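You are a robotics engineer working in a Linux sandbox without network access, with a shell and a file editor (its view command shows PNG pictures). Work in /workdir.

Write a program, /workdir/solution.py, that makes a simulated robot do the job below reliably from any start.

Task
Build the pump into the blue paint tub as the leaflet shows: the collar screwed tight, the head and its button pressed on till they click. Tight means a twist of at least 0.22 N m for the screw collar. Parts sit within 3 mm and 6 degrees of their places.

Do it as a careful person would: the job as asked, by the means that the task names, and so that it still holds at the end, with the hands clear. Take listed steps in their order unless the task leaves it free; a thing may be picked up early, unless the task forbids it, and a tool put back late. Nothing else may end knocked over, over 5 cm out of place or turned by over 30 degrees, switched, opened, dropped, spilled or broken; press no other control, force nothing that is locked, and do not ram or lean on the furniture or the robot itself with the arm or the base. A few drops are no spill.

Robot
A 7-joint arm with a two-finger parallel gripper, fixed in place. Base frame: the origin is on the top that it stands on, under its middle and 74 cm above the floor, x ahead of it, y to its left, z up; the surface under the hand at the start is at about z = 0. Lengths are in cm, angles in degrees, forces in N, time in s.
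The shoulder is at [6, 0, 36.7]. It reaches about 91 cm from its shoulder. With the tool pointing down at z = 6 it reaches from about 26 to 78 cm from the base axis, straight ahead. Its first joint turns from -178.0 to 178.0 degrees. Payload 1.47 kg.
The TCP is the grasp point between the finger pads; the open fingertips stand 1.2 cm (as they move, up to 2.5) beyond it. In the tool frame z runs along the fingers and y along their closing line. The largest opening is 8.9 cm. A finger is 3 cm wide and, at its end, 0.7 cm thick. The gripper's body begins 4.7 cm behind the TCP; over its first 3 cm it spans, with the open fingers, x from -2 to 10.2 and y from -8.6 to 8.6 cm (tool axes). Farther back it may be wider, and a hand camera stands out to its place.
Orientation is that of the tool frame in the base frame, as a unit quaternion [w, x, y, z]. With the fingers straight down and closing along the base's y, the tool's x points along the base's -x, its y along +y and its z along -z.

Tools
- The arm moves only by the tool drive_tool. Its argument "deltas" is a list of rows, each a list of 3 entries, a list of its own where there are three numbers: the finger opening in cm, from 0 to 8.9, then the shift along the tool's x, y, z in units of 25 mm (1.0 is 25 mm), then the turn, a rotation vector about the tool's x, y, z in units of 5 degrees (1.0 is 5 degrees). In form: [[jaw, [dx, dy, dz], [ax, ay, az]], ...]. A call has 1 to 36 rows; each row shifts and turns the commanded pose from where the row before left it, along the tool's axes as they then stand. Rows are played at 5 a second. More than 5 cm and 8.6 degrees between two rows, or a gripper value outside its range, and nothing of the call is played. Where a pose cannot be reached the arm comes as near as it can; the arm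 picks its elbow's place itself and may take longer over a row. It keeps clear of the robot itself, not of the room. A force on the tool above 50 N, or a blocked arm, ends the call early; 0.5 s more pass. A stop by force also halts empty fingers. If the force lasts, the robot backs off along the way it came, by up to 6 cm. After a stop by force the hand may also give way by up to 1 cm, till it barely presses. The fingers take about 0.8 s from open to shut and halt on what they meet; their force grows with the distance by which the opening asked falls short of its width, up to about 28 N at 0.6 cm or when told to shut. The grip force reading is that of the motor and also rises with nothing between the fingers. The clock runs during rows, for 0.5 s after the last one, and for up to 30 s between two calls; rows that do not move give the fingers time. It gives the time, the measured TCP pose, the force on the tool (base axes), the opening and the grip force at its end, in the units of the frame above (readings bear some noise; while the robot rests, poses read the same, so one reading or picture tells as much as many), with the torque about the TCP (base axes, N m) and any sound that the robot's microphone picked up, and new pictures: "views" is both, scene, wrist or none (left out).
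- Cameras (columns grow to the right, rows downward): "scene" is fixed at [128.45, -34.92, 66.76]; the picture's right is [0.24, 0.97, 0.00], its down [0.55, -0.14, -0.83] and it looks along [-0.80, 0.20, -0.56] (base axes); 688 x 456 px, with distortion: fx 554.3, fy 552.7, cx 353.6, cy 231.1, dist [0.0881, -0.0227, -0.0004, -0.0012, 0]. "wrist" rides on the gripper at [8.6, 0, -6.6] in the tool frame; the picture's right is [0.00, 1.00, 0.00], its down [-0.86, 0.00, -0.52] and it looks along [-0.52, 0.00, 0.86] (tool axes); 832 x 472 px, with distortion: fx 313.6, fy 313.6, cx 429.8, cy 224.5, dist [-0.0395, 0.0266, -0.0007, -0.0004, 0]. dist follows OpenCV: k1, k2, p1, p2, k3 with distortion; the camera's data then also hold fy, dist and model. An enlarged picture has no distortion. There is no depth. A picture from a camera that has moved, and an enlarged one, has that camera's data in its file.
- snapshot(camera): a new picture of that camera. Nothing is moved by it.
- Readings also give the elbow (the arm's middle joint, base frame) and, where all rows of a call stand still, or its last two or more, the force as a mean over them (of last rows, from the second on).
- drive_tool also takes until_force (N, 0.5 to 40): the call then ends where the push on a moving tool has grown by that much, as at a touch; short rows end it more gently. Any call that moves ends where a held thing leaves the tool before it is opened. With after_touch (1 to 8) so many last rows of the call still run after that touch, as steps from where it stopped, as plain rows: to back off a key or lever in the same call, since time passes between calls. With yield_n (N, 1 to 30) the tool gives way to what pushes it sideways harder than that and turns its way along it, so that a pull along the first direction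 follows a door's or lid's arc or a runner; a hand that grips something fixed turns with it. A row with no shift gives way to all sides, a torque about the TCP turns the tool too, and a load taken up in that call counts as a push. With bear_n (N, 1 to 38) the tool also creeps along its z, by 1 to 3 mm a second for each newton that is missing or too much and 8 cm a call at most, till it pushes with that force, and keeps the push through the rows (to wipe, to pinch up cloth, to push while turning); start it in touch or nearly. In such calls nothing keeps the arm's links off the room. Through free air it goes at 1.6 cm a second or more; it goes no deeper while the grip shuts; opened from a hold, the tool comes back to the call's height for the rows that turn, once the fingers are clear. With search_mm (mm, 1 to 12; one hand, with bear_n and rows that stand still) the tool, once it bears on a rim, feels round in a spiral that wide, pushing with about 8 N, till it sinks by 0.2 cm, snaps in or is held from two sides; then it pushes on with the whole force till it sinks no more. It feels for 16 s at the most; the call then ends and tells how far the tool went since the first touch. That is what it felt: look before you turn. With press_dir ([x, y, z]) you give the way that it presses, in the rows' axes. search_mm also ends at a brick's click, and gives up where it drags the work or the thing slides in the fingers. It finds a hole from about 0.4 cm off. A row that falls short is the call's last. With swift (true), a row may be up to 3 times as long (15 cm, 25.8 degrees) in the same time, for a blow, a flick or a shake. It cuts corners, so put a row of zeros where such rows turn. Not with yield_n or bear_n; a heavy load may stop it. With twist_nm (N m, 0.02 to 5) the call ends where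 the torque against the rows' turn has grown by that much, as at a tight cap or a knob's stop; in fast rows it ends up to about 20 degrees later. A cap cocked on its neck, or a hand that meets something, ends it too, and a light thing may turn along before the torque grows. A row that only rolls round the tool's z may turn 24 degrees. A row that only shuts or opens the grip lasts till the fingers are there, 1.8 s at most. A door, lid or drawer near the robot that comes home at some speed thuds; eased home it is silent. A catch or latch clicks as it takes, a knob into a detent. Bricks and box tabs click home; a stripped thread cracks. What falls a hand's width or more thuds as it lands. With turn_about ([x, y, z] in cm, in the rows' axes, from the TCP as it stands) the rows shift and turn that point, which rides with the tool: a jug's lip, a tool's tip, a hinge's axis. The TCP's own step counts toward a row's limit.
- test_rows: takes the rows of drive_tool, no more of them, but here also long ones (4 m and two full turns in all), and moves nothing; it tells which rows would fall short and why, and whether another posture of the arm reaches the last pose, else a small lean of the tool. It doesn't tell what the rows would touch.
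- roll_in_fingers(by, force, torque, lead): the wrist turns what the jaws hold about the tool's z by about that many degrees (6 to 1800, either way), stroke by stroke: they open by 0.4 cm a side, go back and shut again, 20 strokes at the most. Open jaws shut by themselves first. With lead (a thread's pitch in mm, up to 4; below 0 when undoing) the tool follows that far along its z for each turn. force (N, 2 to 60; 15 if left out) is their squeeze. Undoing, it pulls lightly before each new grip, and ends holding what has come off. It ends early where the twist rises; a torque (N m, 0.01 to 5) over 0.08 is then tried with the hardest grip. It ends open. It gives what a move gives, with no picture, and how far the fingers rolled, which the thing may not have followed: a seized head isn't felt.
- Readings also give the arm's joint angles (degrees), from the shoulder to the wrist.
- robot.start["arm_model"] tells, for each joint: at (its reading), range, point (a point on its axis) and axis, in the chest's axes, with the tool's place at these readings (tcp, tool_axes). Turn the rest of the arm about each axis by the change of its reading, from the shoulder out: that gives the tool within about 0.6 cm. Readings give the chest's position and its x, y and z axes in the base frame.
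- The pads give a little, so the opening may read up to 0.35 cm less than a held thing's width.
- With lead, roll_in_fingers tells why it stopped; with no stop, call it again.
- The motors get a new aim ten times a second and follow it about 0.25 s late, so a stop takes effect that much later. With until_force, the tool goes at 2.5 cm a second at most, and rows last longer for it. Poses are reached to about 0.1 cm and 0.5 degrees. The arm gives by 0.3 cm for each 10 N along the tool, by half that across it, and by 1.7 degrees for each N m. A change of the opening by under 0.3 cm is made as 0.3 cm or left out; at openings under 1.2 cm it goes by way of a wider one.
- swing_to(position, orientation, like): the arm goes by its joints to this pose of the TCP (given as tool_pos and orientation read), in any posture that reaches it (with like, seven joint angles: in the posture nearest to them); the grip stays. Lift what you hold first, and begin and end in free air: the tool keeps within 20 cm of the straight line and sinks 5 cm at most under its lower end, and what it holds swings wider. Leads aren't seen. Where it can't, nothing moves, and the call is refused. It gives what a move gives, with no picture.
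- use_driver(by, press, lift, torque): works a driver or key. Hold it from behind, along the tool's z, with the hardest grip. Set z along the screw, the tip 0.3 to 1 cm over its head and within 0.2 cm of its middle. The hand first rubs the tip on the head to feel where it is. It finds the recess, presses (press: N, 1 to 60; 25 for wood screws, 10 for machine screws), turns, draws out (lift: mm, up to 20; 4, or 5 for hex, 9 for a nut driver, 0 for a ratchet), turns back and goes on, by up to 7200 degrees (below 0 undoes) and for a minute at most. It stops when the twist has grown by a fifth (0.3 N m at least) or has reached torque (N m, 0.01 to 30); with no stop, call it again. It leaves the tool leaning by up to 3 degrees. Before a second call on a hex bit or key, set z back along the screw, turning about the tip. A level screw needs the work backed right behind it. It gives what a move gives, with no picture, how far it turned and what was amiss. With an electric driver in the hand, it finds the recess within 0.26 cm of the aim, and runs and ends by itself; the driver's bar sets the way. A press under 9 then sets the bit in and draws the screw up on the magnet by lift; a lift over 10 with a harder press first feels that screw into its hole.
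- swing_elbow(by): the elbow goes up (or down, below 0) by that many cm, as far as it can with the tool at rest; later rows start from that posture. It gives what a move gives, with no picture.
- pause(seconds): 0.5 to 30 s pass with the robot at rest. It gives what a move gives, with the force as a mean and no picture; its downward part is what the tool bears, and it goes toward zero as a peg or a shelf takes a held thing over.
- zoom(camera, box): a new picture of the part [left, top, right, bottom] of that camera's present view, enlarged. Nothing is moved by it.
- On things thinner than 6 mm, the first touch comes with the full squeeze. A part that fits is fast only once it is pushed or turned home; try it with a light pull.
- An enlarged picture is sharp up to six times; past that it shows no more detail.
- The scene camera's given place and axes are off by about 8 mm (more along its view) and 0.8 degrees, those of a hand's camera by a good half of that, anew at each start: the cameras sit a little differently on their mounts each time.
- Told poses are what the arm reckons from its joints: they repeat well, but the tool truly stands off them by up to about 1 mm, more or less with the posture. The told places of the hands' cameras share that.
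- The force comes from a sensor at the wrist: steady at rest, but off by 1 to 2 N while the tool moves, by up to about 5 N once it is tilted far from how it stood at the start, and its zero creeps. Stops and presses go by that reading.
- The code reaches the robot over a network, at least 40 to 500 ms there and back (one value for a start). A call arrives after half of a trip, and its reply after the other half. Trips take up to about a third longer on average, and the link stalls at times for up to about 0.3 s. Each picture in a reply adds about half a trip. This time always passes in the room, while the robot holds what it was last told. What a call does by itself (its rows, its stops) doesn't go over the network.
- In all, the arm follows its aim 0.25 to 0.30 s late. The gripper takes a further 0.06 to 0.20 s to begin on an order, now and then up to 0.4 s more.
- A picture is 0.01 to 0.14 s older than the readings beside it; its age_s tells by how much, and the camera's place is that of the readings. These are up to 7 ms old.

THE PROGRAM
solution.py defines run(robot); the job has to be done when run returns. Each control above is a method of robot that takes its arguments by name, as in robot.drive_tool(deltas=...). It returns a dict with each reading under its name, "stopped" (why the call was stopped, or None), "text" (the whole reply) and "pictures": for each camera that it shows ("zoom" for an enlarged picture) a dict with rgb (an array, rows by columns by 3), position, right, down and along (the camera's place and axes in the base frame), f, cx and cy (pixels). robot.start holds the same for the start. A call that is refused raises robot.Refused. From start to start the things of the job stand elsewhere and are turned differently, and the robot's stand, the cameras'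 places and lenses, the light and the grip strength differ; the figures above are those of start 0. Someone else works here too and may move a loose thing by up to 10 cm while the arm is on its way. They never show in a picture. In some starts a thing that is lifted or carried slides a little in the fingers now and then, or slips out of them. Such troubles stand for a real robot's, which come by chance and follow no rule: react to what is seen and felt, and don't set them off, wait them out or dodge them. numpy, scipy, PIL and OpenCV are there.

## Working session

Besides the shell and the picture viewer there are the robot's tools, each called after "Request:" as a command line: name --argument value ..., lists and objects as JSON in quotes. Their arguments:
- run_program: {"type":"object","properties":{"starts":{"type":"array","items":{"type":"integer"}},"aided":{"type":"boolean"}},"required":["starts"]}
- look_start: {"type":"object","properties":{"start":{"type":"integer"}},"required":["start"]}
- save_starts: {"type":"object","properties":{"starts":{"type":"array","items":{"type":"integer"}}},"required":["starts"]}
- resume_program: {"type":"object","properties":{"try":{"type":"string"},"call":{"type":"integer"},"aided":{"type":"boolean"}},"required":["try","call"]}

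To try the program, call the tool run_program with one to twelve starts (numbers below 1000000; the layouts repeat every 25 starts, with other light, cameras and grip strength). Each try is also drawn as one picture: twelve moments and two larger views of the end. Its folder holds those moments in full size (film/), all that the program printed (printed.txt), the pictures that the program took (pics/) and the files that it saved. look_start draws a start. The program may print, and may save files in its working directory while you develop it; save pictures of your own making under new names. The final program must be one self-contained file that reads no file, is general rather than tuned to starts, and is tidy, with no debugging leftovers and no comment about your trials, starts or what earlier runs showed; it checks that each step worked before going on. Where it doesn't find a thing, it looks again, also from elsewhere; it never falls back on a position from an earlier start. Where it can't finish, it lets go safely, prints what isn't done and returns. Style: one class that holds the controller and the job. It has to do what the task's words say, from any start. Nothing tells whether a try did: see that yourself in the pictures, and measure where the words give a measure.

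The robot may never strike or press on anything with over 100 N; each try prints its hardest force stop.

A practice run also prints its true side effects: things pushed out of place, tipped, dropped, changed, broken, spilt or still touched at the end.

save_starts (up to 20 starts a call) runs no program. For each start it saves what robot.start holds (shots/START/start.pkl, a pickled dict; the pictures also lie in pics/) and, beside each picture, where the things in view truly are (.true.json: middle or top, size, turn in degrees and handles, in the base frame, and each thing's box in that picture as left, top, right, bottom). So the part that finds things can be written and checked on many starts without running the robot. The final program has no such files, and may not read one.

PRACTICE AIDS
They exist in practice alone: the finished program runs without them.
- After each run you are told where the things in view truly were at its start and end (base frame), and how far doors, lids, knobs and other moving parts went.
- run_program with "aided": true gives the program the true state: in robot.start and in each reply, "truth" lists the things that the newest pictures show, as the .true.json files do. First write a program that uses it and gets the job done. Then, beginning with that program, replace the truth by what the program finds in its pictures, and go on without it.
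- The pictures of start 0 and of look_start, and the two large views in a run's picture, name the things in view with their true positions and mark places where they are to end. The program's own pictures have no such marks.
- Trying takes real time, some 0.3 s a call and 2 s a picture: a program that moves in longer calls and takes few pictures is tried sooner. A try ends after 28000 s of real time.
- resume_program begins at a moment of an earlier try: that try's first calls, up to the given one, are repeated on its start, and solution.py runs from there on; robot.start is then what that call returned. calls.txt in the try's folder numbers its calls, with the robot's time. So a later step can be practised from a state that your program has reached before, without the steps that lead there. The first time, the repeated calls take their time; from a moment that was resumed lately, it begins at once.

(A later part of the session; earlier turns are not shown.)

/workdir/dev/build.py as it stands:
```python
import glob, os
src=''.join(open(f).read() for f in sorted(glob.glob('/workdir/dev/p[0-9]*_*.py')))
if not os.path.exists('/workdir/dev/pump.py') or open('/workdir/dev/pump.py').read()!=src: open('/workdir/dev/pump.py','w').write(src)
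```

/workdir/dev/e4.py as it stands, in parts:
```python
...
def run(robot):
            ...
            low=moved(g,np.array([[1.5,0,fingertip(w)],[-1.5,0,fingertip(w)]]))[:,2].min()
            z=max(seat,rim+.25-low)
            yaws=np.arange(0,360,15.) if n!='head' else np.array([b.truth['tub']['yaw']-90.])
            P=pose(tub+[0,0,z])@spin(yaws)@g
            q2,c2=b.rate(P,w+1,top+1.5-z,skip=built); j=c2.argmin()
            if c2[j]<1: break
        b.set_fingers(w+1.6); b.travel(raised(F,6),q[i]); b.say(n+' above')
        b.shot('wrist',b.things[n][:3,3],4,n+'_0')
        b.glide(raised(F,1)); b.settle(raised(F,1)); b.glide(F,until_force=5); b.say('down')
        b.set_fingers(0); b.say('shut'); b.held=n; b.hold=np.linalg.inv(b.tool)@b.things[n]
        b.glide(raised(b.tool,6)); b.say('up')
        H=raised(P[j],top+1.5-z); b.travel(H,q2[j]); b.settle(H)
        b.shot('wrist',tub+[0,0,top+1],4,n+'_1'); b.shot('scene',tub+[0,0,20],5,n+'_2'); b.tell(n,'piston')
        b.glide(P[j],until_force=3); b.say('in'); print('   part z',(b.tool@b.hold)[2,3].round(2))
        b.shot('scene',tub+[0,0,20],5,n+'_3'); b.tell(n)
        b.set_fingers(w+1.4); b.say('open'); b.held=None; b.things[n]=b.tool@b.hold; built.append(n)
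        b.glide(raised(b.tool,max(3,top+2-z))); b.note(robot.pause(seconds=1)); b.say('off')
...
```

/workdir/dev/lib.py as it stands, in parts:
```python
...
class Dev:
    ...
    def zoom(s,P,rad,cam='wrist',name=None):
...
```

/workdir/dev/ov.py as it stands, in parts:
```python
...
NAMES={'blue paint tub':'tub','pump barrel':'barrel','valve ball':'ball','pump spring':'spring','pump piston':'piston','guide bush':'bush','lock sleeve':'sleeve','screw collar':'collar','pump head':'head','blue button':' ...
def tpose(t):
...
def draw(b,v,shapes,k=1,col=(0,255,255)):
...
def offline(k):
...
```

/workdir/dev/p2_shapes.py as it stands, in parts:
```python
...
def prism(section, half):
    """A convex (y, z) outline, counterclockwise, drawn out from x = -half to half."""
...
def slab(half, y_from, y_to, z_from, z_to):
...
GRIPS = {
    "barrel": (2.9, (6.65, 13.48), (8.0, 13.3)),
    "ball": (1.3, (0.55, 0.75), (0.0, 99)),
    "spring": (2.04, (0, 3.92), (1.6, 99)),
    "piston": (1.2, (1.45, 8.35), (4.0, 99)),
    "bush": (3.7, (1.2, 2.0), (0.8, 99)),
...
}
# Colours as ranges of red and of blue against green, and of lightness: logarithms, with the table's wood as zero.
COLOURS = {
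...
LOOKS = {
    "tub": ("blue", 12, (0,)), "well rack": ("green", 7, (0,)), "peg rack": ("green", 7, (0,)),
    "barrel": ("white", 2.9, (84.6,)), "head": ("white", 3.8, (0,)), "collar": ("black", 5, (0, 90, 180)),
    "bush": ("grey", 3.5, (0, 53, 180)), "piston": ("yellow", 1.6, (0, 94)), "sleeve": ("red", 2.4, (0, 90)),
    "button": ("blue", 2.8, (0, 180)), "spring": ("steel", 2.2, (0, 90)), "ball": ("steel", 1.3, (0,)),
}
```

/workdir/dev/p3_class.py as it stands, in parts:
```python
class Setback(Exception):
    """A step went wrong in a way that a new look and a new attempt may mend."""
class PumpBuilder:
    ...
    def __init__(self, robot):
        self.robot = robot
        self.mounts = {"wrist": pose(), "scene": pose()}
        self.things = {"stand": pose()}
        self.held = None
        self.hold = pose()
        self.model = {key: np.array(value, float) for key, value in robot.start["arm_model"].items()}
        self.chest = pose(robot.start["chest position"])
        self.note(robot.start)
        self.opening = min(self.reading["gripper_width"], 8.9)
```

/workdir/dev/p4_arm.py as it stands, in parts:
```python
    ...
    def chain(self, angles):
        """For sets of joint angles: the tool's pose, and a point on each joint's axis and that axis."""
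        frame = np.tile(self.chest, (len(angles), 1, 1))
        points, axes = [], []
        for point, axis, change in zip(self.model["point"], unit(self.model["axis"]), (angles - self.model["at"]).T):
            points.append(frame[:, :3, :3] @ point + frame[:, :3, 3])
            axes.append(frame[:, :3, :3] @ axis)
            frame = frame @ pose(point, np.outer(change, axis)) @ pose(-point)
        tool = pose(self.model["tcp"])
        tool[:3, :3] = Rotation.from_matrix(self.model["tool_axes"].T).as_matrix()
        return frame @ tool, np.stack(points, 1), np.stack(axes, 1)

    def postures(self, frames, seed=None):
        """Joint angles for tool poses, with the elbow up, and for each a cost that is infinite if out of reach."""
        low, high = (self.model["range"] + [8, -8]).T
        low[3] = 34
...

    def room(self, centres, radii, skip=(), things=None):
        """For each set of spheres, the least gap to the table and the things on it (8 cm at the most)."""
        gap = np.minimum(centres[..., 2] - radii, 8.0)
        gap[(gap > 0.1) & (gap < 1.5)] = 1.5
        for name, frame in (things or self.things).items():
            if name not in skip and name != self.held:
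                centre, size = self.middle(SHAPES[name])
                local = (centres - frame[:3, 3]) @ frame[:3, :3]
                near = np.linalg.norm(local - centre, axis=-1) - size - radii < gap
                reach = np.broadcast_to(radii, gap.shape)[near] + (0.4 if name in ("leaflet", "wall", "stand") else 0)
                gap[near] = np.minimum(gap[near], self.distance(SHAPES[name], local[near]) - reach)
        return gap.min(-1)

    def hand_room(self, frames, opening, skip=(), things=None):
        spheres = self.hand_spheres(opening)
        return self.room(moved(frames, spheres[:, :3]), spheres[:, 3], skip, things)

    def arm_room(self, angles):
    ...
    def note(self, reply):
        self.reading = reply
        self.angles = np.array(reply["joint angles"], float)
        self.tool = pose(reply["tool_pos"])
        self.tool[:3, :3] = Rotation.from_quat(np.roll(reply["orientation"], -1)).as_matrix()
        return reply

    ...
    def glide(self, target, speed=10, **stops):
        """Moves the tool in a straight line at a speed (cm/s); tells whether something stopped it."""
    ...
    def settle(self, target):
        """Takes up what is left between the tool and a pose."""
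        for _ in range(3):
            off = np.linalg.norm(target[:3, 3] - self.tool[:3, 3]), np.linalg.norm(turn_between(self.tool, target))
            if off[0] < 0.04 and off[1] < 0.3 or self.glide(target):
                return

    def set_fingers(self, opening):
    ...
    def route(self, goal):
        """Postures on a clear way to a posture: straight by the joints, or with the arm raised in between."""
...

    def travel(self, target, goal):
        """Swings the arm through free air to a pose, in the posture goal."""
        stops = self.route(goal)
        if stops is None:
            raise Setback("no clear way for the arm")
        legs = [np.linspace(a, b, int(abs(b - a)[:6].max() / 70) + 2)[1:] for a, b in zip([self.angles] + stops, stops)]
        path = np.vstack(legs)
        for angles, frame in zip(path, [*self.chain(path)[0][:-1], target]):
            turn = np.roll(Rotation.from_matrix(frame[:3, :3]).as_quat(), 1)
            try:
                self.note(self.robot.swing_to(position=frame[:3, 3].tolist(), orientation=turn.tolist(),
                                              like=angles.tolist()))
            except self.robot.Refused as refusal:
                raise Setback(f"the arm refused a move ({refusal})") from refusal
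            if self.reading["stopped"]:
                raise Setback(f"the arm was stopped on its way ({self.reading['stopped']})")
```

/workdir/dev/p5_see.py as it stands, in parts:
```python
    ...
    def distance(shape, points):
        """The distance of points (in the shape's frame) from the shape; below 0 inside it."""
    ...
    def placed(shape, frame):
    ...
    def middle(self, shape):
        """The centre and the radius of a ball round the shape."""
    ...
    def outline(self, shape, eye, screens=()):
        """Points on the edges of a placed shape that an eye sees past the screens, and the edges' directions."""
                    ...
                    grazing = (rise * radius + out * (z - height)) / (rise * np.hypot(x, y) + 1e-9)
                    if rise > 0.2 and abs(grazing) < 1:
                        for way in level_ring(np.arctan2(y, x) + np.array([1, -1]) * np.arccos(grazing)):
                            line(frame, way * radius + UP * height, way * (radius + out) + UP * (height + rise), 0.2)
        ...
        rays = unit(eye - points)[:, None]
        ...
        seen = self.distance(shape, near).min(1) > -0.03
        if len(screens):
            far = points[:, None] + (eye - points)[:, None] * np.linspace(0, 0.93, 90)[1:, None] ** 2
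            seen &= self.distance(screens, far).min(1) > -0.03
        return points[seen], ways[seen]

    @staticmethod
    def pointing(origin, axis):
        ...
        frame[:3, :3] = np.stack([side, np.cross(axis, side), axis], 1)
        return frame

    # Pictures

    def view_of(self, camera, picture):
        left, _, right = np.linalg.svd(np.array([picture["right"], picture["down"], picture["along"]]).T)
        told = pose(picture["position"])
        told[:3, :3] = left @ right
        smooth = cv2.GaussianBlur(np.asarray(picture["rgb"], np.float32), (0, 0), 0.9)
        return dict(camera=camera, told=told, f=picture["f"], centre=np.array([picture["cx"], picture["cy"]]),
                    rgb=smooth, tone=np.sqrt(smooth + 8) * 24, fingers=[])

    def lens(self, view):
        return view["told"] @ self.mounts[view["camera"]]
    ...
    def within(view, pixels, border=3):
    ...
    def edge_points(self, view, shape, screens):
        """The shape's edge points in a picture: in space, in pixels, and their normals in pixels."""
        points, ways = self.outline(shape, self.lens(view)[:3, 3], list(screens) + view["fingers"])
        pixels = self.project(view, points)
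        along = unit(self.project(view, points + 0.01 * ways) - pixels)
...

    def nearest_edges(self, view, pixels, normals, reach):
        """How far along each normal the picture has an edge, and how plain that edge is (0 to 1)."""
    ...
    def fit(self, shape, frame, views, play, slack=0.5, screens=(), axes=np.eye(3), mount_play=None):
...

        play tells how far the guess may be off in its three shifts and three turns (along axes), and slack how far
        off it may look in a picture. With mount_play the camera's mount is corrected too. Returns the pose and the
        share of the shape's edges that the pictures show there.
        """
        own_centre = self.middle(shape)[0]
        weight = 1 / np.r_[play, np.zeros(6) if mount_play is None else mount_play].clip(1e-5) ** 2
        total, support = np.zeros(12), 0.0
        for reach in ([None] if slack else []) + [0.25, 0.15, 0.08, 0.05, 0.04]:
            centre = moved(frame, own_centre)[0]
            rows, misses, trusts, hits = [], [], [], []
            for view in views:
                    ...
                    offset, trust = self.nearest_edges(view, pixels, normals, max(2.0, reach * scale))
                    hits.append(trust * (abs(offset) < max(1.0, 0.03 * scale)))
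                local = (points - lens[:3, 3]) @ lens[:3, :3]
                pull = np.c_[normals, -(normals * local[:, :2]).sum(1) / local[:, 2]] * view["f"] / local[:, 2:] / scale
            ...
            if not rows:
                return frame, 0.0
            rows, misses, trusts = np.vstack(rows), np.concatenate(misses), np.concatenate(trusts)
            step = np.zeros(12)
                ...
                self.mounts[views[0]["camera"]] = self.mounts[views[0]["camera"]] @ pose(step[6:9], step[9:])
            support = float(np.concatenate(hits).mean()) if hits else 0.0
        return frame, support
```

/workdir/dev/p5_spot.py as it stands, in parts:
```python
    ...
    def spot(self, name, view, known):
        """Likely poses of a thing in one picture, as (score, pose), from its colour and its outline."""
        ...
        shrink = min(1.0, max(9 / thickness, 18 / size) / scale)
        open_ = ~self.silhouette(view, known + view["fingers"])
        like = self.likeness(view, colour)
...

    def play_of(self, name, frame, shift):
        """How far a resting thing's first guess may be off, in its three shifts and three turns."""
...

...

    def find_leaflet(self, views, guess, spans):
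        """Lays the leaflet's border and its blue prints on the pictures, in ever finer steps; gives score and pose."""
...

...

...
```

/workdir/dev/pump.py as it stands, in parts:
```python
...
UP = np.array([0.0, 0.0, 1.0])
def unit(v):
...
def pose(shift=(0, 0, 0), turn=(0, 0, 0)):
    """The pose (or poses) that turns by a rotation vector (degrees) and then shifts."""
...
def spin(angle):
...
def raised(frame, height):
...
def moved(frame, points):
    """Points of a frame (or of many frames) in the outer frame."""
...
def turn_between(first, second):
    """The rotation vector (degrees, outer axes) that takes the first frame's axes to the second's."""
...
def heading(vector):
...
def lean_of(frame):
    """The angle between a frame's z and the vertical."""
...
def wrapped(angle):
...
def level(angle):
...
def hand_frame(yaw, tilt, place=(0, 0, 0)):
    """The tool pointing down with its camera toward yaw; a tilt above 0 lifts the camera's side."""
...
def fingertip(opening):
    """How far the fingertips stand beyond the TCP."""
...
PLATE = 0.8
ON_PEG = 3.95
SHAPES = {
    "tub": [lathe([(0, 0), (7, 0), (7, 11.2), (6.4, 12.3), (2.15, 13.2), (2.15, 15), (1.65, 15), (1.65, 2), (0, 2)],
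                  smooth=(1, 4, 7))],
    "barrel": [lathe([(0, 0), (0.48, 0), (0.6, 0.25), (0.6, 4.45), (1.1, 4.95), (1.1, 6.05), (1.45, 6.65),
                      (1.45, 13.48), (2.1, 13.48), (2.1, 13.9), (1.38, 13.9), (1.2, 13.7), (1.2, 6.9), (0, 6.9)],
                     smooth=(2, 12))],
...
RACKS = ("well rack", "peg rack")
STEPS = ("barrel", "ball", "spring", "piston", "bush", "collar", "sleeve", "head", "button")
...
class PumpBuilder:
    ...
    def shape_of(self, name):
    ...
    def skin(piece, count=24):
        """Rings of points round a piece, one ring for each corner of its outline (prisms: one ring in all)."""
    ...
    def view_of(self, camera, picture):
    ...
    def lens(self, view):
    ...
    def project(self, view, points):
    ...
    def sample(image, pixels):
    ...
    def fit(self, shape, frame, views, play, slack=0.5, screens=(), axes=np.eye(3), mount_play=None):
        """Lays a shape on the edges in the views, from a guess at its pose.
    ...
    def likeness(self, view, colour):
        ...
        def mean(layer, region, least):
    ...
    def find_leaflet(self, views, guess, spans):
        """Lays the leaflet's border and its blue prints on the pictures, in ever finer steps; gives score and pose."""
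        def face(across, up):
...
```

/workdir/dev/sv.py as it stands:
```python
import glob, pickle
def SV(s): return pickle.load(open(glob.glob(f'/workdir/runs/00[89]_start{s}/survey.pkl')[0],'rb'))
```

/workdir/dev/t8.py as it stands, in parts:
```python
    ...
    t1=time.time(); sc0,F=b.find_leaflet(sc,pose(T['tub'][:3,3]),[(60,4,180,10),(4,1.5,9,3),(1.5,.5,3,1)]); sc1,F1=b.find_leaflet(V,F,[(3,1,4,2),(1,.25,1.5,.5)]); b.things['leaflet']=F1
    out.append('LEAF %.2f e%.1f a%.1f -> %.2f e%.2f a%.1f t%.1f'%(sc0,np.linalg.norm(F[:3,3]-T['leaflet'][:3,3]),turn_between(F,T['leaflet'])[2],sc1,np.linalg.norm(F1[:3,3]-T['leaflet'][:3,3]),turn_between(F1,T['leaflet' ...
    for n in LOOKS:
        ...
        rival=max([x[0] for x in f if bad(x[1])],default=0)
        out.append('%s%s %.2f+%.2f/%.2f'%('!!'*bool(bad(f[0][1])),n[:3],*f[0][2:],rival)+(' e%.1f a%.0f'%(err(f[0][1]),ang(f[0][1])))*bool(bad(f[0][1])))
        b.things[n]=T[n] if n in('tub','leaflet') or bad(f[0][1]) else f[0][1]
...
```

View /workdir/viz/a.png

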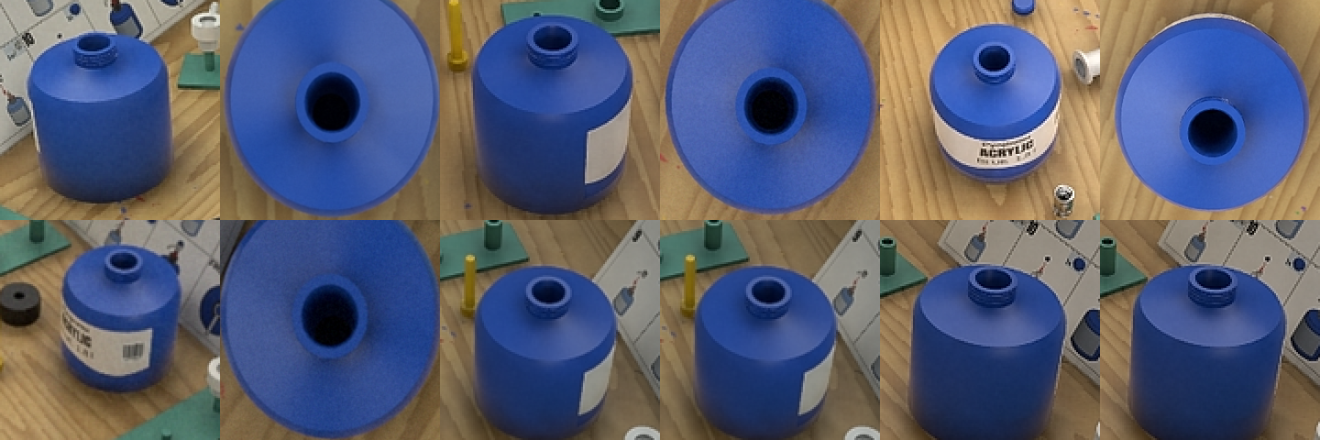

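```bash
cd /workdir/dev; cat > t11.py <<'E'
from ov import *
rows=[]
for s in range(20):
    d=SV(s); b=offline(s); t=d['truth']['blue paint tub']; T=tpose(t); c=T[:3,3]
    v=b.view_of('scene',d['views'][-1]['pic'])
    for k in range(2): F,sup=b.fit(SHAPES['tub'],T,[v],[0]*6,3 if k==0 else .5,mount_play=[.8,.8,1.2,.6,.6,.6])
    a=np.arange(-180,180,.5); z=np.arange(12,0,-.2)
    N=level(a+t['yaw']-90); P=c+7*N[None]+z[:,None,None]*UP
    im=b.sample(v['rgb'],b.project(v,P)); face=(unit(b.lens(v)[:3,3]-P)*N).sum(-1)>.15
    bl=b.sample(b.likeness(v,'blue'),b.project(v,P))
    prof=bl[(z>3.2)&(z<7.5)].mean(0); ok=face[35]&((unit(b.lens(v)[:3,3]-P[35])*N).sum(-1)>.3)
    e=[a[i] for i in range(719) if ok[i] and (prof[i]-.5)*(prof[i+1]-.5)<0]
    col=bl[:,ok&(abs(a)<75)].mean(1) if (ok&(abs(a)<75)).any() else z*0
    print(s,round(sup,2),e,[z[i].round(1) for i in range(len(z)-1) if (col[i]-.5)*(col[i+1]-.5)<0])
    rows.append((im*face[...,None])[:,:,::-1].astype(np.uint8))
cv2.imwrite('../viz/a.png',np.hstack([np.vstack(rows[:10]),np.vstack(rows[10:])]))
E
python t11.py
```

```text
0 0.76 [] []
1 0.84 [] [np.float64(10.4), np.float64(3.8), np.float64(1.6)]
2 0.79 [np.float64(84.0)] [np.float64(10.6), np.float64(3.4), np.float64(1.0)]
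3 0.85 [np.float64(-83.5)] [np.float64(10.4), np.float64(3.2), np.float64(1.8)]
4 0.81 [np.float64(83.5)] [np.float64(10.4), np.float64(3.0), np.float64(1.4)]
5 0.8 [] [np.float64(10.4), np.float64(3.6), np.float64(0.8)]
6 0.74 [np.float64(-84.0)] [np.float64(10.6), np.float64(2.6), np.float64(1.6)]
7 0.86 [] [np.float64(10.4), np.float64(3.8), np.float64(1.8)]
8 0.82 [] [np.float64(10.4), np.float64(3.6), np.float64(1.2)]
9 0.72 [np.float64(-83.0)] [np.float64(10.6), np.float64(3.2), np.float64(1.2)]
10 0.72 [np.float64(85.5)] [np.float64(10.6), np.float64(3.4), np.float64(0.8)]
11 0.79 [np.float64(-85.0)] [np.float64(10.4), np.float64(3.8), np.float64(0.8)]
12 0.81 [np.float64(-82.0)] [np.float64(10.4), np.float64(3.2), np.float64(1.8)]
13 0.71 [np.float64(85.5)] [np.float64(10.6), np.float64(3.4), np.float64(1.4)]
14 0.79 [] [np.float64(10.6), np.float64(3.4), np.float64(1.6)]
15 0.84 [np.float64(83.5)] [np.float64(10.4), np.float64(3.6), np.float64(1.0)]
16 0.81 [] []
17 0.83 [] []
18 0.77 [np.float64(83.0)] [np.float64(10.6), np.float64(3.2), np.float64(1.0)]
19 0.74 [np.float64(-83.5)] [np.float64(10.4), np.float64(3.0), np.float64(1.2)]
```

```bash
cd /workdir/dev; cat > t12.py <<'E'
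from ov import *
A={}
for s in range(20):
    d=SV(s); T={NAMES[k]:tpose(t) for k,t in d['truth'].items() if k in NAMES}
    L=T['leaflet']; 
    for n in T:
        c=np.array(d['truth'][[k for k in NAMES if NAMES[k]==n][0]]['centre'])
        A.setdefault(n,[]).append(np.r_[((c-L[:3,3])@L[:3,:3])[:2],np.hypot(*(c-T['tub'][:3,3])[:2]),np.hypot(*c[:2])])
    A.setdefault('base',[]).append(np.r_[((-L[:3,3])@L[:3,:3])[:2],0,0])
for n,a in A.items(): print(n,np.min(a,0).round(),np.max(a,0).round())
E
python t12.py
```

```text
tub [-15. -43.   0.  41.] [ 11. -19.   0.  63.]
barrel [-41. -46.  13.  26.] [ 12. -11.  46.  68.]
ball [-38. -54.  13.  27.] [10. -4. 40. 81.]
spring [-12. -53.  12.  34.] [36. -4. 36. 88.]
piston [-38. -44.  14.  28.] [12. -6. 44. 74.]
bush [ -7. -53.  12.  32.] [ 38. -15.  34.  84.]
sleeve [-11. -55.  12.  26.] [ 43. -14.  49.  87.]
collar [-39. -50.  14.  22.] [ 1. -8. 46. 64.]
head [  8. -24.  18.  29.] [ 34. -15.  37.  87.]
button [-42. -44.  13.  20.] [ 3. -9. 41. 79.]
leaflet [ 0.  0. 21. 40.] [ 0.  0. 44. 78.]
peg rack [  7. -32.  14.  30.] [ 28. -24.  31.  79.]
well rack [-31. -33.  15.  30.] [-13. -22.  30.  68.]
base [-54. -59.   0.   0.] [ 38. -16.   0.   0.]
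```

```bash
cd /workdir/dev; python - <<'E'
s=open('p5_see.py').read()
s=s.replace('''        if len(screens):
            far = points[:, None] + (eye - points)[:, None] * np.linspace(0, 0.93, 90)[1:, None] ** 2
            seen &= self.distance(screens, far).min(1) > -0.03
        return points[seen], ways[seen]
''','''        seen &= ~self.blocked(screens, points, eye)
        return points[seen], ways[seen]

    def blocked(self, screens, points, eyes):
        """Which of the lines of sight from points to eyes pass through one of the screens."""
        points, eyes = np.broadcast_arrays(points, eyes)
        length = 0.93 * np.linalg.norm(eyes - points, axis=1)
        ways, hidden = unit(eyes - points), np.zeros(len(points), bool)
        for piece in screens:
            frame = piece["frame"]
            if "profile" in piece:
                size = piece["profile"].max(0) * [1, 0.5]
                offset = moved(frame, size[1] * UP) - points
                near = np.linalg.norm(np.cross(offset, ways), axis=1) < np.hypot(*size)
                steps = (offset * ways).sum(1)[near, None] + np.linspace(-1, 1, 40) * np.hypot(*size)
                along = points[near, None] + ways[near, None] * steps.clip(0.08, length[near, None])[..., None]
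                hidden[near] |= self.distance([piece], along).min(1) < -0.03
            else:
                normals = np.vstack([np.insert(piece["normals"], 0, 0, 1), [[1, 0, 0], [-1, 0, 0]]]) @ frame[:3, :3].T
                limits = np.r_[(piece["section"] * piece["normals"]).sum(1), piece["half"], piece["half"]] - 0.03
                rates = ways @ normals.T + 1e-9
                cuts = (limits - (points - frame[:3, 3]) @ normals.T) / rates
                entry = np.where(rates < 0, cuts, 0.08).max(1)
                hidden |= entry < np.where(rates > 0, cuts, length[:, None]).min(1)
        return hidden
''')
s=s.replace('''        off it may look in a picture. With mount_play the camera's mount is corrected too. Returns the pose and the
        share of the shape's edges that the pictures show there.
''','''        off it may look in a picture. With mount_play the camera's mount is corrected too.
''')
s=s.replace("total, support = np.zeros(12), 0.0","total = np.zeros(12)")
s=s.replace("rows, misses, trusts, hits = [], [], [], []","rows, misses, trusts = [], [], []")
s=s.replace("                    hits.append(trust * (abs(offset) < max(1.0, 0.03 * scale)))\n","")
s=s.replace("                return frame, 0.0\n","                break\n")
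s=s.replace('''            support = float(np.concatenate(hits).mean()) if hits else 0.0
        return frame, support
''','''        return frame

    def support(self, shape, frame, views, screens=()):
        """The share of a shape's edges that the pictures show where it is thought to be."""
        hits = [np.zeros(4)]
        for view in views:
            points, pixels, normals = self.edge_points(view, self.placed(shape, frame), screens)
            if len(points):
                scale = self.scale(view, points.mean(0))
                offset, trust = self.nearest_edges(view, pixels, normals, max(2.0, 0.06 * scale))
                hits.append(trust * (abs(offset) < max(1.0, 0.04 * scale)))
        return float(np.concatenate(hits).mean())
''')
s=s.replace('''        points, ways = self.outline(shape, self.lens(view)[:3, 3], list(screens) + view["fingers"])
''','''        points, ways = self.outline(shape, self.lens(view)[:3, 3], [*screens, *view["hand"]])
''').replace("fingers=[])","hand=[])")
open('p5_see.py','w').write(s)

s=open('p5_spot.py').read()
s=s.replace('view["fingers"]','view["hand"]')
a=s.index('    def play_of'); b=s.index('    def find_leaflet')
s=s[:a]+'''    def grounded(self, name, frame, view):
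        """A guess at the table's height, slid along the line of sight onto a rack's plate if one is under it."""
        centre = moved(frame, self.middle(SHAPES[name])[0])[0]
        way = self.lens(view)[:3, 3] - centre
        shift = way * PLATE / way[2]
        racks = [self.things[rack] for rack in RACKS if rack in self.things]
        if name in STEPS and frame[2, 3] < ON_PEG - 0.1 and any(
                np.all(abs((centre + shift - rack[:3, 3]) @ rack[:3, :2]) < [3.5, 11.5]) for rack in racks):
            return pose(shift) @ frame
        return frame

    @staticmethod
    def play_of(name, frame):
        """How far a resting thing's first guess may be off, in its three shifts and three turns."""
        if name not in STEPS:
            return [1, 1, 0.02, 0, 0, 0 if name == "tub" else 5]
        standing = lean_of(frame) % 179.9 < 0.2 and name != "head"
        return [1, 1, 0.1, 0, 0, 0] if standing else [1, 1, 0.3, 3, 3, 8]

    def screens(self, *skip):
        return [piece for name in self.things if name not in (*skip, "wall") for piece in self.shape_of(name)]

    def sees(self, view, point, border=3):
        lens = self.lens(view)
        return self.within(view, self.project(view, point), border) & ((point - lens[:3, 3]) @ lens[:3, 2] > 1)

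    def find(self, name, views, others=()):
        """The likely poses of a thing in some pictures, as (score, pose), best first; other pictures confirm them."""
        known, screens = self.screens(name, *(RACKS if name in STEPS else ())), self.screens(name)
        guesses = [(score, self.grounded(name, frame, view))
                   for view in views for score, frame in self.spot(name, view, known)[:6]]
        found, tried = [], []
        for score, frame in sorted(guesses, key=lambda guess: -guess[0]):
            if len(tried) < 8 and all(abs(frame - other).max() > 0.5 for other in tried):
                tried.append(frame)
                showing = [view for view in (*views, *others) if self.sees(view, frame[:3, 3], -30)]
                frame = self.fit(SHAPES[name], frame, showing, self.play_of(name, frame), 0.5, screens)
                found.append((0.5 * score + self.support(SHAPES[name], frame, showing, screens), frame))
        return sorted(found, key=lambda each: -each[0])

'''+s[b:]
open('p5_spot.py','w').write(s)
s=open('t8.py').read()
s=s.replace("'%s%s %.2f+%.2f/%.2f'%('!!'*bool(bad(f[0][1])),n[:3],*f[0][2:],rival)","'%s%s %.2f/%.2f'%('!!'*bool(bad(f[0][1])),n[:3],f[0][0],rival)")
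s=s.replace("out.append('LEAF","out.append('L")
open('t8.py','w').write(s)
E
export OMP_NUM_THREADS=1; python build.py; (python t8.py 0 1 16 > /tmp/a.txt &  python t8.py 10 11 3 > /tmp/b.txt; wait); cat /tmp/a.txt /tmp/b.txt
```

```text
0 L 0.18 e12.2 a79.0 -> 0.20 e14.96 a79.5 t0.8|tub NONE|wel 0.75/0.71|peg 0.79/0.77|bar 0.88/0.62|hea 0.93/0.77|col 0.90/0.78|bus 0.92/0.89|pis 1.01/0.60|sle 0.93/0.88|but 0.84/0.81|spr 1.05/0.94|bal 0.86/0.62 24
1 L 0.55 e2.4 a-1.0 -> 1.15 e0.14 a-0.0 t0.7|tub 1.16/0.00|wel 0.94/0.82|peg 0.74/0.71|!!bar 1.02/1.02 e0.2 a169|hea 0.94/0.75|col 0.93/0.76|bus 0.82/0.80|pis 0.98/0.75|!!sle 0.92/0.92 e0.3 a90|but 1.06/0.84|spr 1.09/0.92|bal 0.85/0.74 24
16 L 0.34 e4.6 a2.0 -> 1.11 e0.17 a0.5 t0.7|tub 0.79/0.00|wel 0.89/0.78|peg 0.74/0.71|bar 1.16/0.77|hea 1.06/0.82|col 0.97/0.81|!!bus 0.88/0.88 e1.0 a53|pis 1.03/0.64|sle 0.85/0.77|but 0.96/0.82|spr 0.94/0.82|bal 0.96/0.53 23
10 L 0.32 e5.2 a1.0 -> 0.62 e0.92 a2.5 t0.8|!!tub 0.84/0.84 e3.6 a0|wel 0.72/0.69|peg 0.70/0.62|bar 0.91/0.62|hea 0.97/0.66|col 0.87/0.80|bus 0.89/0.88|pis 0.87/0.68|sle 0.84/0.74|but 0.57/0.55|spr 0.88/0.86|bal 0.86/0.80 24
11 L 0.45 e0.8 a-0.0 -> 1.09 e0.31 a-0.0 t0.7|tub 0.99/0.00|wel 0.89/0.79|peg 0.91/0.88|bar 1.19/0.79|hea 0.94/0.75|col 1.02/0.84|bus 0.90/0.88|pis 1.12/0.70|sle 0.91/0.82|but 1.04/0.90|spr 1.03/0.65|!!bal 1.04/1.04 e22.7 a0 21
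3 L 0.37 e2.6 a2.0 -> 1.19 e0.27 a0.0 t0.8|tub 1.06/0.00|wel 0.96/0.86|!!peg 0.83/0.83 e0.2 a180|bar 1.18/0.67|hea 1.10/0.83|col 1.05/0.89|bus 0.85/0.82|pis 0.99/0.74|sle 1.00/0.89|but 0.91/0.84|spr 1.13/0.91|bal 0.95/0.63 24
```

```bash
cd /workdir/dev; cat > p7_look.py <<'E'

    # Looking

    def hand_shape(self):
        half = (GRIPS[self.held][0] if self.held else self.reading["gripper_width"]) / 2
        tip = fingertip(2 * half)
        finger = prism([(half, tip - 7), (half + 4.2, tip - 7), (half + 0.75, tip), (half, tip)], 1.55)
        return self.placed([finger, dict(finger, frame=spin(180)), slab(3.8, -6, 6, -24, -4.7)], self.tool)

    def zoom_on(self, camera, point, radius):
        """An enlarged picture of what lies within a radius of a point."""
        whole = self.cameras[camera]
        if camera == "wrist":
            whole = dict(whole, told=self.tool @ whole["told"])
        size = np.array(whole["rgb"].shape[1::-1])
        half = size * np.clip(radius * self.scale(whole, point) / size[1], 1 / 12, 1 / 2)
        centre = np.clip(self.project(whole, point), half, size - half)
        reply = self.robot.zoom(camera=camera, box=np.r_[centre - half, centre + half].round().astype(int).tolist())
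        return dict(self.view_of(camera, reply["pictures"]["zoom"]), hand=self.hand_shape())

    def look_at(self, point, radius, distance, slant=0, side=None, yaw=None, skip=()):
        """Takes the hand's camera to a distance from a point and gives its picture of it.

        As far as the arm and the room allow, it looks from slant off the vertical, from the heading side, and with
        the hand turned to yaw. Things other than those in skip are kept out of the line of sight.
        """
        mount = self.cameras["wrist"]["told"] @ self.mounts["wrist"]
        yaws, tilts = (each.ravel() for each in np.meshgrid(np.arange(0, 360, 20), np.arange(-32, 77, 12)))
        frames = hand_frame(yaws, tilts)
        outward = -frames[:, :3, :3] @ mount[:3, :3] @ unit(np.array([0, -0.27, 1]))
        eyes = point + distance * outward
        frames[:, :3, 3] = eyes - frames[:, :3, :3] @ mount[:3, 3]
        angles, cost = self.rate(frames, self.opening, 0)
        cost += ((np.degrees(np.arccos(outward[:, 2])) - slant) / 12) ** 2 + abs(angles - self.angles).max(1) / 150
        cost += 20 * self.blocked(self.screens(*skip, self.held), point, eyes)
        cost += np.where(self.hand_room(frames, self.opening) > 2.5, 0, np.inf)
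        cost += 0 if side is None else (wrapped(heading(outward) - side) / 30) ** 2
        cost += 0 if yaw is None else (wrapped(yaws - yaw) / 20) ** 2
        self.travel_to_best(frames, angles, cost)
        return self.zoom_on("wrist", point, radius)

    def centre_of(self, name, frame=None):
        return moved(self.things[name] if frame is None else frame, self.middle(SHAPES[name])[0])[0]

    def sweep(self, around, radius, slant=0):
        """Pictures that between them show the table within a radius of a point, as far as the arm reaches."""
        x, y = (each.ravel() for each in np.meshgrid(*[np.arange(-96, 97, 6.0)] * 2))
        spots = np.c_[x, y, 0 * x + 1.5]
        free = self.room(spots[:, None], 0.0, (*STEPS, *RACKS)) > 1
        spots = spots[free & (abs(np.hypot(x, y) - 57) < 39) & (np.hypot(x - around[0], y - around[1]) < radius)]
        views = []
        while len(spots) and len(views) < 16:
            apart = np.linalg.norm(spots[:, None] - spots, axis=2)
            crowd = (apart < 24).sum(1)
            if crowd.max() < 4 and views:
                break
            aim = (crowd - 0.02 * (apart * (apart < 24)).sum(1) / crowd).argmax()
            seen = apart[aim] < 9
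            try:
                views.append(self.look_at(spots[aim], 22, 52, slant, skip=STEPS))
                eye = self.lens(views[-1])[:3, 3]
                seen |= self.sees(views[-1], spots, 12) & ~self.blocked(self.screens(*STEPS, *RACKS), spots, eye)
            except Setback:
                self.back_off()
            spots = spots[~seen]
        return views

    def survey(self):
        """Finds the tub and the leaflet, tunes both cameras on the tub, and maps the table."""
        for turn in (0, 40, -80, 40):
            if turn:
                goal = self.angles + [turn, 0, 0, 0, 0, 0, 0]
                self.travel(self.chain(goal[None])[0][0], goal)
            scene = self.zoom_on("scene", 50 * UP, 200)
            tubs = self.find("tub", [scene])
            if tubs and tubs[0][0] > 0.6:
                self.things["tub"] = tub = tubs[0][1]
                score, leaflet = self.find_leaflet([scene], tub, [(60, 4, 180, 10), (4, 1.5, 9, 3), (1.5, 0.5, 3, 1)])
                self.things["leaflet"] = self.things["wall"] = leaflet
                if score > 0.3:
                    break
        if "tub" not in self.things:
            raise Setback("the tub was not found")
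        views = [self.look_at(tub[:3, 3] + 8 * UP, 9, distance, slant, yaw=heading(tub[:3, 3]) + turn, skip=["tub"])
                 for turn, slant, distance in ((-120, 0, 36), (-60, 25, 30), (0, 10, 40), (60, 25, 30), (120, 0, 36))]
        tub = self.fit(SHAPES["tub"], tub, views, [3, 3, 0, 0, 0, 0], 4)
        for _ in range(2):
            tub = self.fit(SHAPES["tub"], tub, views, [2, 2, 0.15, 0, 0, 0], 2, mount_play=[0.5] * 6)
        self.things["tub"] = tub
        views = self.sweep(tub[:3, 3], 54)
        for slack in (3, 0.5):
            scene = self.zoom_on("scene", tub[:3, 3] + 8 * UP, 12)
            self.fit(SHAPES["tub"], tub, [scene], [0] * 6, slack, mount_play=[0.8, 0.8, 1.2, 0.6, 0.6, 0.6])
        leaflet = self.find_leaflet(views, leaflet, [(5, 1, 4, 2), (1, 0.25, 1.5, 0.5)])[1]
        self.things["leaflet"] = self.things["wall"] = leaflet
        self.overviews = views
        for name in ("well rack", "head", "peg rack", *(part for part in LOOKS if part in STEPS and part != "head")):
            found = self.find(name, views)
            if found:
                self.things[name] = found[0][1]

    def refresh(self, view, skip):
        """Brings the map up to date on the loose things that have come into a picture or have left it."""
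        for name in LOOKS:
            if name in self.built or name == skip:
                continue
            known = name in self.things and self.sees(view, self.centre_of(name))
            if not known or self.support(SHAPES[name], self.things[name], [view], self.screens(name)) < 0.25:
                found = self.find(name, [view])
                if found and found[0][0] > (0.85 if known else 1.0) and name != "ball":
                    self.things[name] = found[0][1]

    def searches(self, name):
        """Sets of pictures in which to seek a part: first where it was last, then ever farther afield."""
        last = self.things.get(name, self.things["tub"])[:3, 3] * [1, 1, 0]
        if name in self.things:
            view = self.look_at(last, 15, 38, skip=STEPS)
            self.refresh(view, name)
            yield [view]
        yield [*self.sweep(last, 40), self.zoom_on("scene", last, 200)]
        yield self.sweep(self.things["tub"][:3, 3], 100, 25)

    def locate(self, name):
        """Finds a loose part and takes its pose from close by."""
        size = self.middle(SHAPES[name])[1]
        for views in self.searches(name):
            self.things.pop(name, None)
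            visited = []
            for score, guess in self.find(name, views):
                centre = self.centre_of(name, guess)
                if score < 0.45 or len(visited) > 2 or any(np.linalg.norm(centre - other) < 3 for other in visited):
                    continue
                visited.append(centre)
                close = self.look_at(centre, size + 2.5, 20 + size, 32, skip=[name])
                found = self.find(name, [close], views)
                self.report(name, score, found, close)
                if found and self.support(SHAPES[name], found[0][1], [close], self.screens(name)) > 0.4:
                    self.things[name] = found[0][1]
                    self.sights = [close] + [view for view in views if self.sees(view, centre)]
                    return
        raise Setback(f"the {name} was not found")

    def report(self, *what):
        pass

    def measure(self, shape, frame, views, play, slack, screens, axes=np.eye(3)):
        """Fits a shape to those of the views that show it; gives its pose and the best view's support."""
        fitted = self.fit(shape, frame, views, play, slack, screens, axes)
        supports = [self.support(shape, fitted, [view], screens) for view in views]
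        if len(views) > 1 and min(supports) < 0.3:
            options = [self.measure(shape, frame, [view], play, slack, screens, axes) for view in views]
            return max(options, key=lambda option: option[1])
        return fitted, max(supports)

    def shift_stack(self, shift):
        for name in self.built:
            self.things[name] = pose(shift * [1, 1, 0]) @ self.things[name]

    def stack_shape(self):
        return [piece for name in self.built if name not in ("ball", "spring") for piece in self.shape_of(name)]

    def follow_tub(self):
        """Makes sure by the scene camera that the tub still stands where it did, and finds it anew if not."""
        tub = self.things["tub"][:3, 3]
        scene = self.zoom_on("scene", tub + 9 * UP, 11)
        frame = self.fit(SHAPES["tub"], pose(tub), [scene], [0.5, 0.5, 0, 0, 0, 0], 0.5, self.screens(*self.built[:1]))
        if self.support(SHAPES["tub"], frame, [scene], self.screens("tub")) > 0.35 and abs(frame[:3, 3] - tub).max() < 0.4:
            return False
        for distance, radius in ((45, 20), (32, 10)):
            view = self.look_at(self.things["tub"][:3, 3] + 8 * UP, radius, distance, 10, skip=self.built)
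            stack = {name: self.things.pop(name) for name in self.built}
            found = self.find("tub", [view])
            self.things.update(stack)
            if not found or found[0][0] < 0.6:
                raise Setback("the tub is not where it was")
            self.shift_stack(found[0][1][:3, 3] - self.things["tub"][:3, 3])
        return True

    def label_heading(self):
        """The heading of the middle of the tub's label, from where its white meets the tub's blue."""
        tub, angles = self.things["tub"][:3, 3], np.arange(0, 360, 0.5)
        wall = tub + 7 * level(angles) + np.arange(4.5, 9.6, 0.5)[:, None, None] * UP
        covered = abs(wrapped(angles[:, None] - angles)) < LABEL_HALF
        votes, weights = np.zeros(len(angles)), np.zeros(len(angles))
        view, side, middle = self.zoom_on("scene", tub + 7 * UP, 9), None, 0.0
        for end in (1, -1, 1, -1, None):
            eye = self.lens(view)[:3, 3]
            clear = ~self.blocked([*self.screens("tub"), *view["hand"]], wall.reshape(-1, 3), eye).reshape(wall.shape[:2])
            weight = (clear & self.sees(view, wall)) * np.clip((unit(eye - wall) * level(angles)).sum(2) - 0.25, 0, 1)
            weight *= self.scale(view, tub + 7 * UP)
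            votes += (weight * (1 - 2 * self.sample(self.likeness(view, "blue"), self.project(view, wall)))).sum(0)
            weights += weight.sum(0)
            share = votes / np.maximum(weights, 20)
            score = covered @ share
            best = score > score.max() - 0.5
            middle = heading(level(angles[best]).sum(0))
            sharp = score.max() - score[abs(wrapped(angles - middle)) > 4].max() > 4
            if end is None or sharp and side is not None and end == 1:
                break
            side = middle + end * LABEL_HALF
            view = self.look_at(tub + 7 * UP + 4 * level(side), 9, 28, 50, side, skip=["tub"])
        if not sharp:
            raise Setback("the label's ends were not seen")
        return middle
E
cat > p6_plan.py <<'E'

    # Planning grips

    @staticmethod
    def pad_places(name, lean, limits):
        """For a lean of the tool on a part: places of the tool in the part's frame, and how well each grips."""
        width, (bottom, top), _ = GRIPS[name]
        tip, turn = fingertip(width), hand_frame(0, lean)[:3, :3]
        out, up = np.meshgrid(np.arange(-1.5, 1.51, 0.1), np.arange(bottom - 1.5, top + 1.5, 0.05))
        places = np.c_[out.ravel(), 0 * out.ravel(), up.ravel()] - turn[:, 2] * (tip - 1)
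        line = np.outer(np.linspace(bottom, top, 15), UP)
        x, _, z = np.moveaxis((line - places[:, None]) @ turn, 2, 0)
        inset = np.minimum(1.5 - abs(x), 1.85 - abs(z - tip + 2))
        contact = (np.clip(inset, 0, 0.5) / 0.5).mean(1) * (top - bottom)
        merit = contact / min(top - bottom, 2.2)
        merit = np.minimum(merit, 0.9 + 0.1 * merit) + 0.03 * inset.max(1).clip(0, 1.5)
        corners = places[:, None] + np.array([[-1.5, 0, tip], [1.5, 0, tip], [-1.5, 0, -2], [1.5, 0, -2]]) @ turn.T
        rim = np.stack([(np.array([side, 0, limits[1]]) - places) @ turn for side in np.linspace(-1.6, 1.6, 5)], 1)
        clear = ~np.any((abs(rim[..., 0]) < 1.5) & (rim[..., 2] < tip), 1) | (limits[1] > 50)
        good = (corners[..., 2].min(1) >= limits[0]) & clear & (merit > 0.25)
        merit += 0.01 * places[:, 2] * (1 if limits[1] < 50 else -1)
        return places[good], corners[good], merit[good]

    def grips(self, name, limits, step):
        """Ways to grip a part where it lies: the tool in the part's frame, and a cost for each."""
        part, found, costs = self.things[name], [], []
        angles = np.arange(0, 360, step)
        if name == "head":
            angles = angles[abs(np.sin(np.radians(angles))) < 0.55]
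        for lean in np.arange(-180, 180, 10):
            turns = [spin(angle) for angle in angles]
            turns = [turn for turn in turns if abs((part @ turn)[2, 1]) < 0.14 and (part @ turn @ hand_frame(0, lean))[2, 2] < -0.4]
            places, corners, merit = self.pad_places(name, lean, limits) if turns else ([], [], [])
            for turn in turns if len(places) else []:
                lowest = (corners @ (part @ turn)[2, :3]).min(1) + part[2, 3]
                options = [np.where(lowest > floor + 0.15, merit, -1) for floor in (0, PLATE, 2.2)]
                for best in {option.argmax() for option in options if option.max() > 0}:
                    found.append(turn @ hand_frame(0, lean, places[best]))
                    costs.append(3 * (1.1 - merit[best]) + (lean_of(part @ found[-1]) / 50 - 3.6) ** 2)
        return np.array(found).reshape(-1, 4, 4), np.array(costs)

    def rate(self, frames, opening, rise, skip=()):
        """For tool poses that are entered from rise above: the posture up there, and a cost (infinite if unfit)."""
        gap = np.min([self.hand_room(raised(frames, rise * k), opening, skip) for k in (0, 0.1, 0.25, 0.5, 1)], 0)
        cost = np.where(gap > 0.1, 0.25 / (gap.clip(0.1, 1.5)), np.inf)
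        angles, free = np.zeros((len(frames), 7)), np.isfinite(cost)
        if free.any():
            below, strain = self.postures(frames[free])
            angles[free], more = self.postures(raised(frames[free], rise), below)
            clear = np.minimum(self.arm_room(below), self.arm_room(angles[free])) > 0.5
            cost[free] += np.where(clear, np.maximum(strain, more), np.inf)
        return angles, cost

    @staticmethod
    def release_height(name, grip):
        """How high a part's origin is when it is let go: on its seat, or as near as the fingers can take it."""
        seat, rim, _ = LEVELS[name]
        tip = fingertip(GRIPS[name][0])
        return max(seat, rim + 0.25 - moved(grip, np.array([[1.5, 0, tip], [-1.5, 0, tip]]))[:, 2].min())

    def ways_in(self, name, grip):
        """For a grip on a part: tool poses that hold it over the tub, their postures and their costs."""
        height, hover = self.release_height(name, grip), LEVELS[name][2] + HOVER
        yaws = np.array([self.label]) if name == "head" else np.arange(0, 360, 15.0)
        frames = pose(self.things["tub"][:3, 3] * [1, 1, 0] + height * UP) @ spin(yaws) @ grip
        angles, cost = self.rate(frames, GRIPS[name][0] + SPREAD, hover - height)
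        sight = unit((self.lens(self.cameras["scene"])[:3, 3] - frames[:, :3, 3]) * [1, 1, 0])
        cost += 0.4 * abs((sight * frames[:, :3, 1]).sum(1)) + 0.5 * (self.hand_room(frames, 0, self.built) < 3)
        return raised(frames, hover - height), angles, cost + (lean_of(grip) / 70 - 2.57) ** 2 * (name != "barrel")

    def free_spots(self):
        """The places on the bare table, within easy reach, that have the most room round them."""
        turns, reaches = (each.ravel() for each in np.meshgrid(np.arange(-180, 180, 6.0), np.arange(34, 65, 5)))
        spots = reaches[:, None] * level(turns)
        ring = np.vstack([radius * level(np.arange(0, 360, 30.0)) for radius in (4, 9)])
        wood = np.max([self.sample(self.likeness(view, "wood"), self.project(view, spots[:, None] + ring))
                       * self.sees(view, spots[:, None] + ring) for view in self.overviews], 0).mean(1)
        gaps = {name: self.distance(self.shape_of(name), spots + 2 * UP) for name in self.things if name != self.held}
        room = np.min([gap - 8 * (name in ("tub", "leaflet", "wall", "stand")) for name, gap in gaps.items()], 0)
        merit = np.minimum(room, 14) - 20 * np.maximum(0.95 - wood, 0) - 0.05 * abs(reaches - 48)
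        return spots[np.argsort(-merit)[:3]]

    def ways_down(self, name, grip, spots):
        """For a grip on a part: tool poses over free spots that set it down as upright as may be, and so on."""
        yaws, tilts = (each.ravel() for each in np.meshgrid(np.arange(0, 360, 30), np.arange(-40, 66, 5)))
        parts = hand_frame(yaws, tilts) @ np.linalg.inv(grip)
        astray = abs(lean_of(parts) - LOOKS[name][2][0])
        if name in ("ball", "spring", "sleeve"):
            astray = np.minimum(astray, 180 - astray) * (name != "ball")
        parts[:, :3, 3] -= moved(parts, self.middle(SHAPES[name])[0])[:, 0]
        parts = raised(parts, -np.array([self.lowest(name, part) for part in parts]))
        frames = (pose(spots)[:, None] @ parts @ grip).reshape(-1, 4, 4)
        angles, cost = self.rate(raised(frames, 0.1), GRIPS[name][0] + SPREAD, RISE, [name])
        if name == "barrel":
            again = (pose(spots)[:, None] @ parts @ hand_frame(0, 80, (1, 0, 11))).reshape(-1, 4, 4)
            again[:, :3, :3] = hand_frame(np.tile(heading(parts[:, :3, 2]), len(spots)), 0)[:, :3, :3]
            again[:, 2, 3] = 3.5
            cost += self.rate(again, GRIPS[name][0] + SPREAD, RISE, [name])[1]
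        return raised(frames, RISE), angles, cost + np.tile(astray, len(spots)) / 8

    def plan(self, name):
        """The best grip on a loose part, as the tool's pose in the part's frame at the pick and once it is held,
        with the posture over it and whether the part can go straight to the tub in that grip."""
        width, _, limits = GRIPS[name]
        ends = [pose()] + [pose(2 * self.middle(SHAPES[name])[0], (180, 0, 0))] * (name in ("spring", "sleeve"))
        lying = self.things[name]
        for rolls, step in (((0,), 15), ((0, -12, 12, -22, 22), 7.5)):
            for direct in (True, False):
                spots, options = None if direct else self.free_spots(), []
                for end in ends:
                    self.things[name] = lying @ end
                    options += self.options(name, limits if direct else (-99, 99), step, rolls, spots)
                if options:
                    _, self.things[name], pick, grip, angles = min(options, key=lambda option: option[0])
                    return pick, grip, angles, direct
        self.things[name] = lying
        raise Setback(f"the {name} can't be gripped where it lies")

    def options(self, name, limits, step, rolls, spots):
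        part, width = self.things[name], GRIPS[name][0]
        grips, cost = self.grips(name, limits, step)
        if not len(grips):
            return []
        pad = (fingertip(width) - 0.7) * UP
        picks = np.concatenate([grips @ pose(pad, (roll, 0, 0)) @ pose(-pad) for roll in rolls])
        angles, more = self.rate(part @ picks, width + SPREAD, RISE)
        cost = more + np.add.outer(np.abs(rolls) / 10, cost).ravel()
        for tried in self.tried:
            cost += 1.5 * (np.linalg.norm(turn_between(part @ picks, tried), axis=1) < 25)
        options, onward = [], {}
        for index in np.argsort(cost)[:np.isfinite(cost).sum()]:
            grip = grips[index % len(grips)]
            kind = tuple(grip[:3 if name == "head" else 3][0 if name == "head" else 2:].ravel().round(2))
            if options and (cost[index] > min(option[0] for option in options) or len(onward) > 12):
                break
            if kind not in onward:
                onward[kind] = (self.ways_in(name, grip) if spots is None else self.ways_down(name, grip, spots))[2].min()
            if np.isfinite(onward[kind]):
                options.append((cost[index] + onward[kind], part, picks[index], grip, angles[index]))
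        return options
E
cat > p8_job.py <<'E'

    # Handling parts

    def check_hold(self):
        if abs(self.reading["gripper_width"] - GRIPS[self.held][0] + 0.12) > 0.4:
            raise Setback(f"the {self.held} is not between the fingers as it should be")

    def pick(self, name, pick, grip, angles):
        """Goes over a part, makes sure from there that it is still in its place, and lifts it."""
        shape, frame = SHAPES[name], self.things[name]
        self.set_fingers(GRIPS[name][0] + SPREAD)
        self.travel(raised(frame @ pick, RISE), angles)
        view = self.zoom_on("wrist", self.centre_of(name), self.middle(shape)[1] + 1.5)
        play, screens = np.minimum(self.play_of(name, frame), [0.3, 0.3, 1, 9, 9, 9]), self.screens(name)
        frame = self.fit(shape, frame, [view, *self.sights], play, 0, screens)
        self.report("pick", name, frame, view)
        if self.support(shape, frame, [view], screens) < 0.3:
            raise Setback(f"the {name} is no longer where it was")
        self.things[name], target = frame, frame @ pick
        self.tried.append(target)
        self.settle(raised(target, RISE))
        if self.glide(raised(target, 1.5), until_force=6) or self.settle(raised(target, 1.5)):
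            raise Setback(f"the fingers met something over the {name}")
        if self.glide(target, until_force=5) and self.tool[2, 3] > target[2, 3] + 0.3:
            raise Setback(f"the fingers met something beside the {name}")
        self.set_fingers(0)
        self.held, self.hold = name, np.linalg.inv(grip) @ np.linalg.inv(target) @ self.tool
        self.hold = np.linalg.inv(grip @ np.linalg.inv(target) @ self.tool)
        self.check_hold()
        self.glide(raised(self.tool, RISE), 6)
        self.check_hold()

    def let_go(self, rise):
        self.set_fingers(GRIPS[self.held][0] + SPREAD)
        self.held = None
        self.glide(raised(self.tool, rise), 6)

    def set_down(self):
        """Puts the held part on a free spot of the table."""
        self.travel_to_best(*self.ways_down(self.held, np.linalg.inv(self.hold), self.free_spots()))
        self.check_hold()
        self.glide(raised(self.tool, -RISE - 0.3), until_force=3)
        self.check_hold()
        self.let_go(RISE)

    def seat_under(self, name):
        """The built part that takes this one, and the point of it to aim at."""
        under = {"barrel": "tub", "button": "head"}.get(name, "piston" if "piston" in self.built else "barrel")
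        return under, moved(self.things[under], self.skin(SHAPES[under][0])[..., 2].max() * UP * [0, 0, 1])[0]

    def aim(self, name):
        """Measures the held part and what takes it in the same pictures; gives the point to aim at."""
        under, point = self.seat_under(name)
        between = (point + self.centre_of(name)) / 2
        views = [self.zoom_on("wrist", between, 8 if name in ("barrel", "piston") else 4.5),
                 self.zoom_on("scene", between, 11 if name == "barrel" else 7)]
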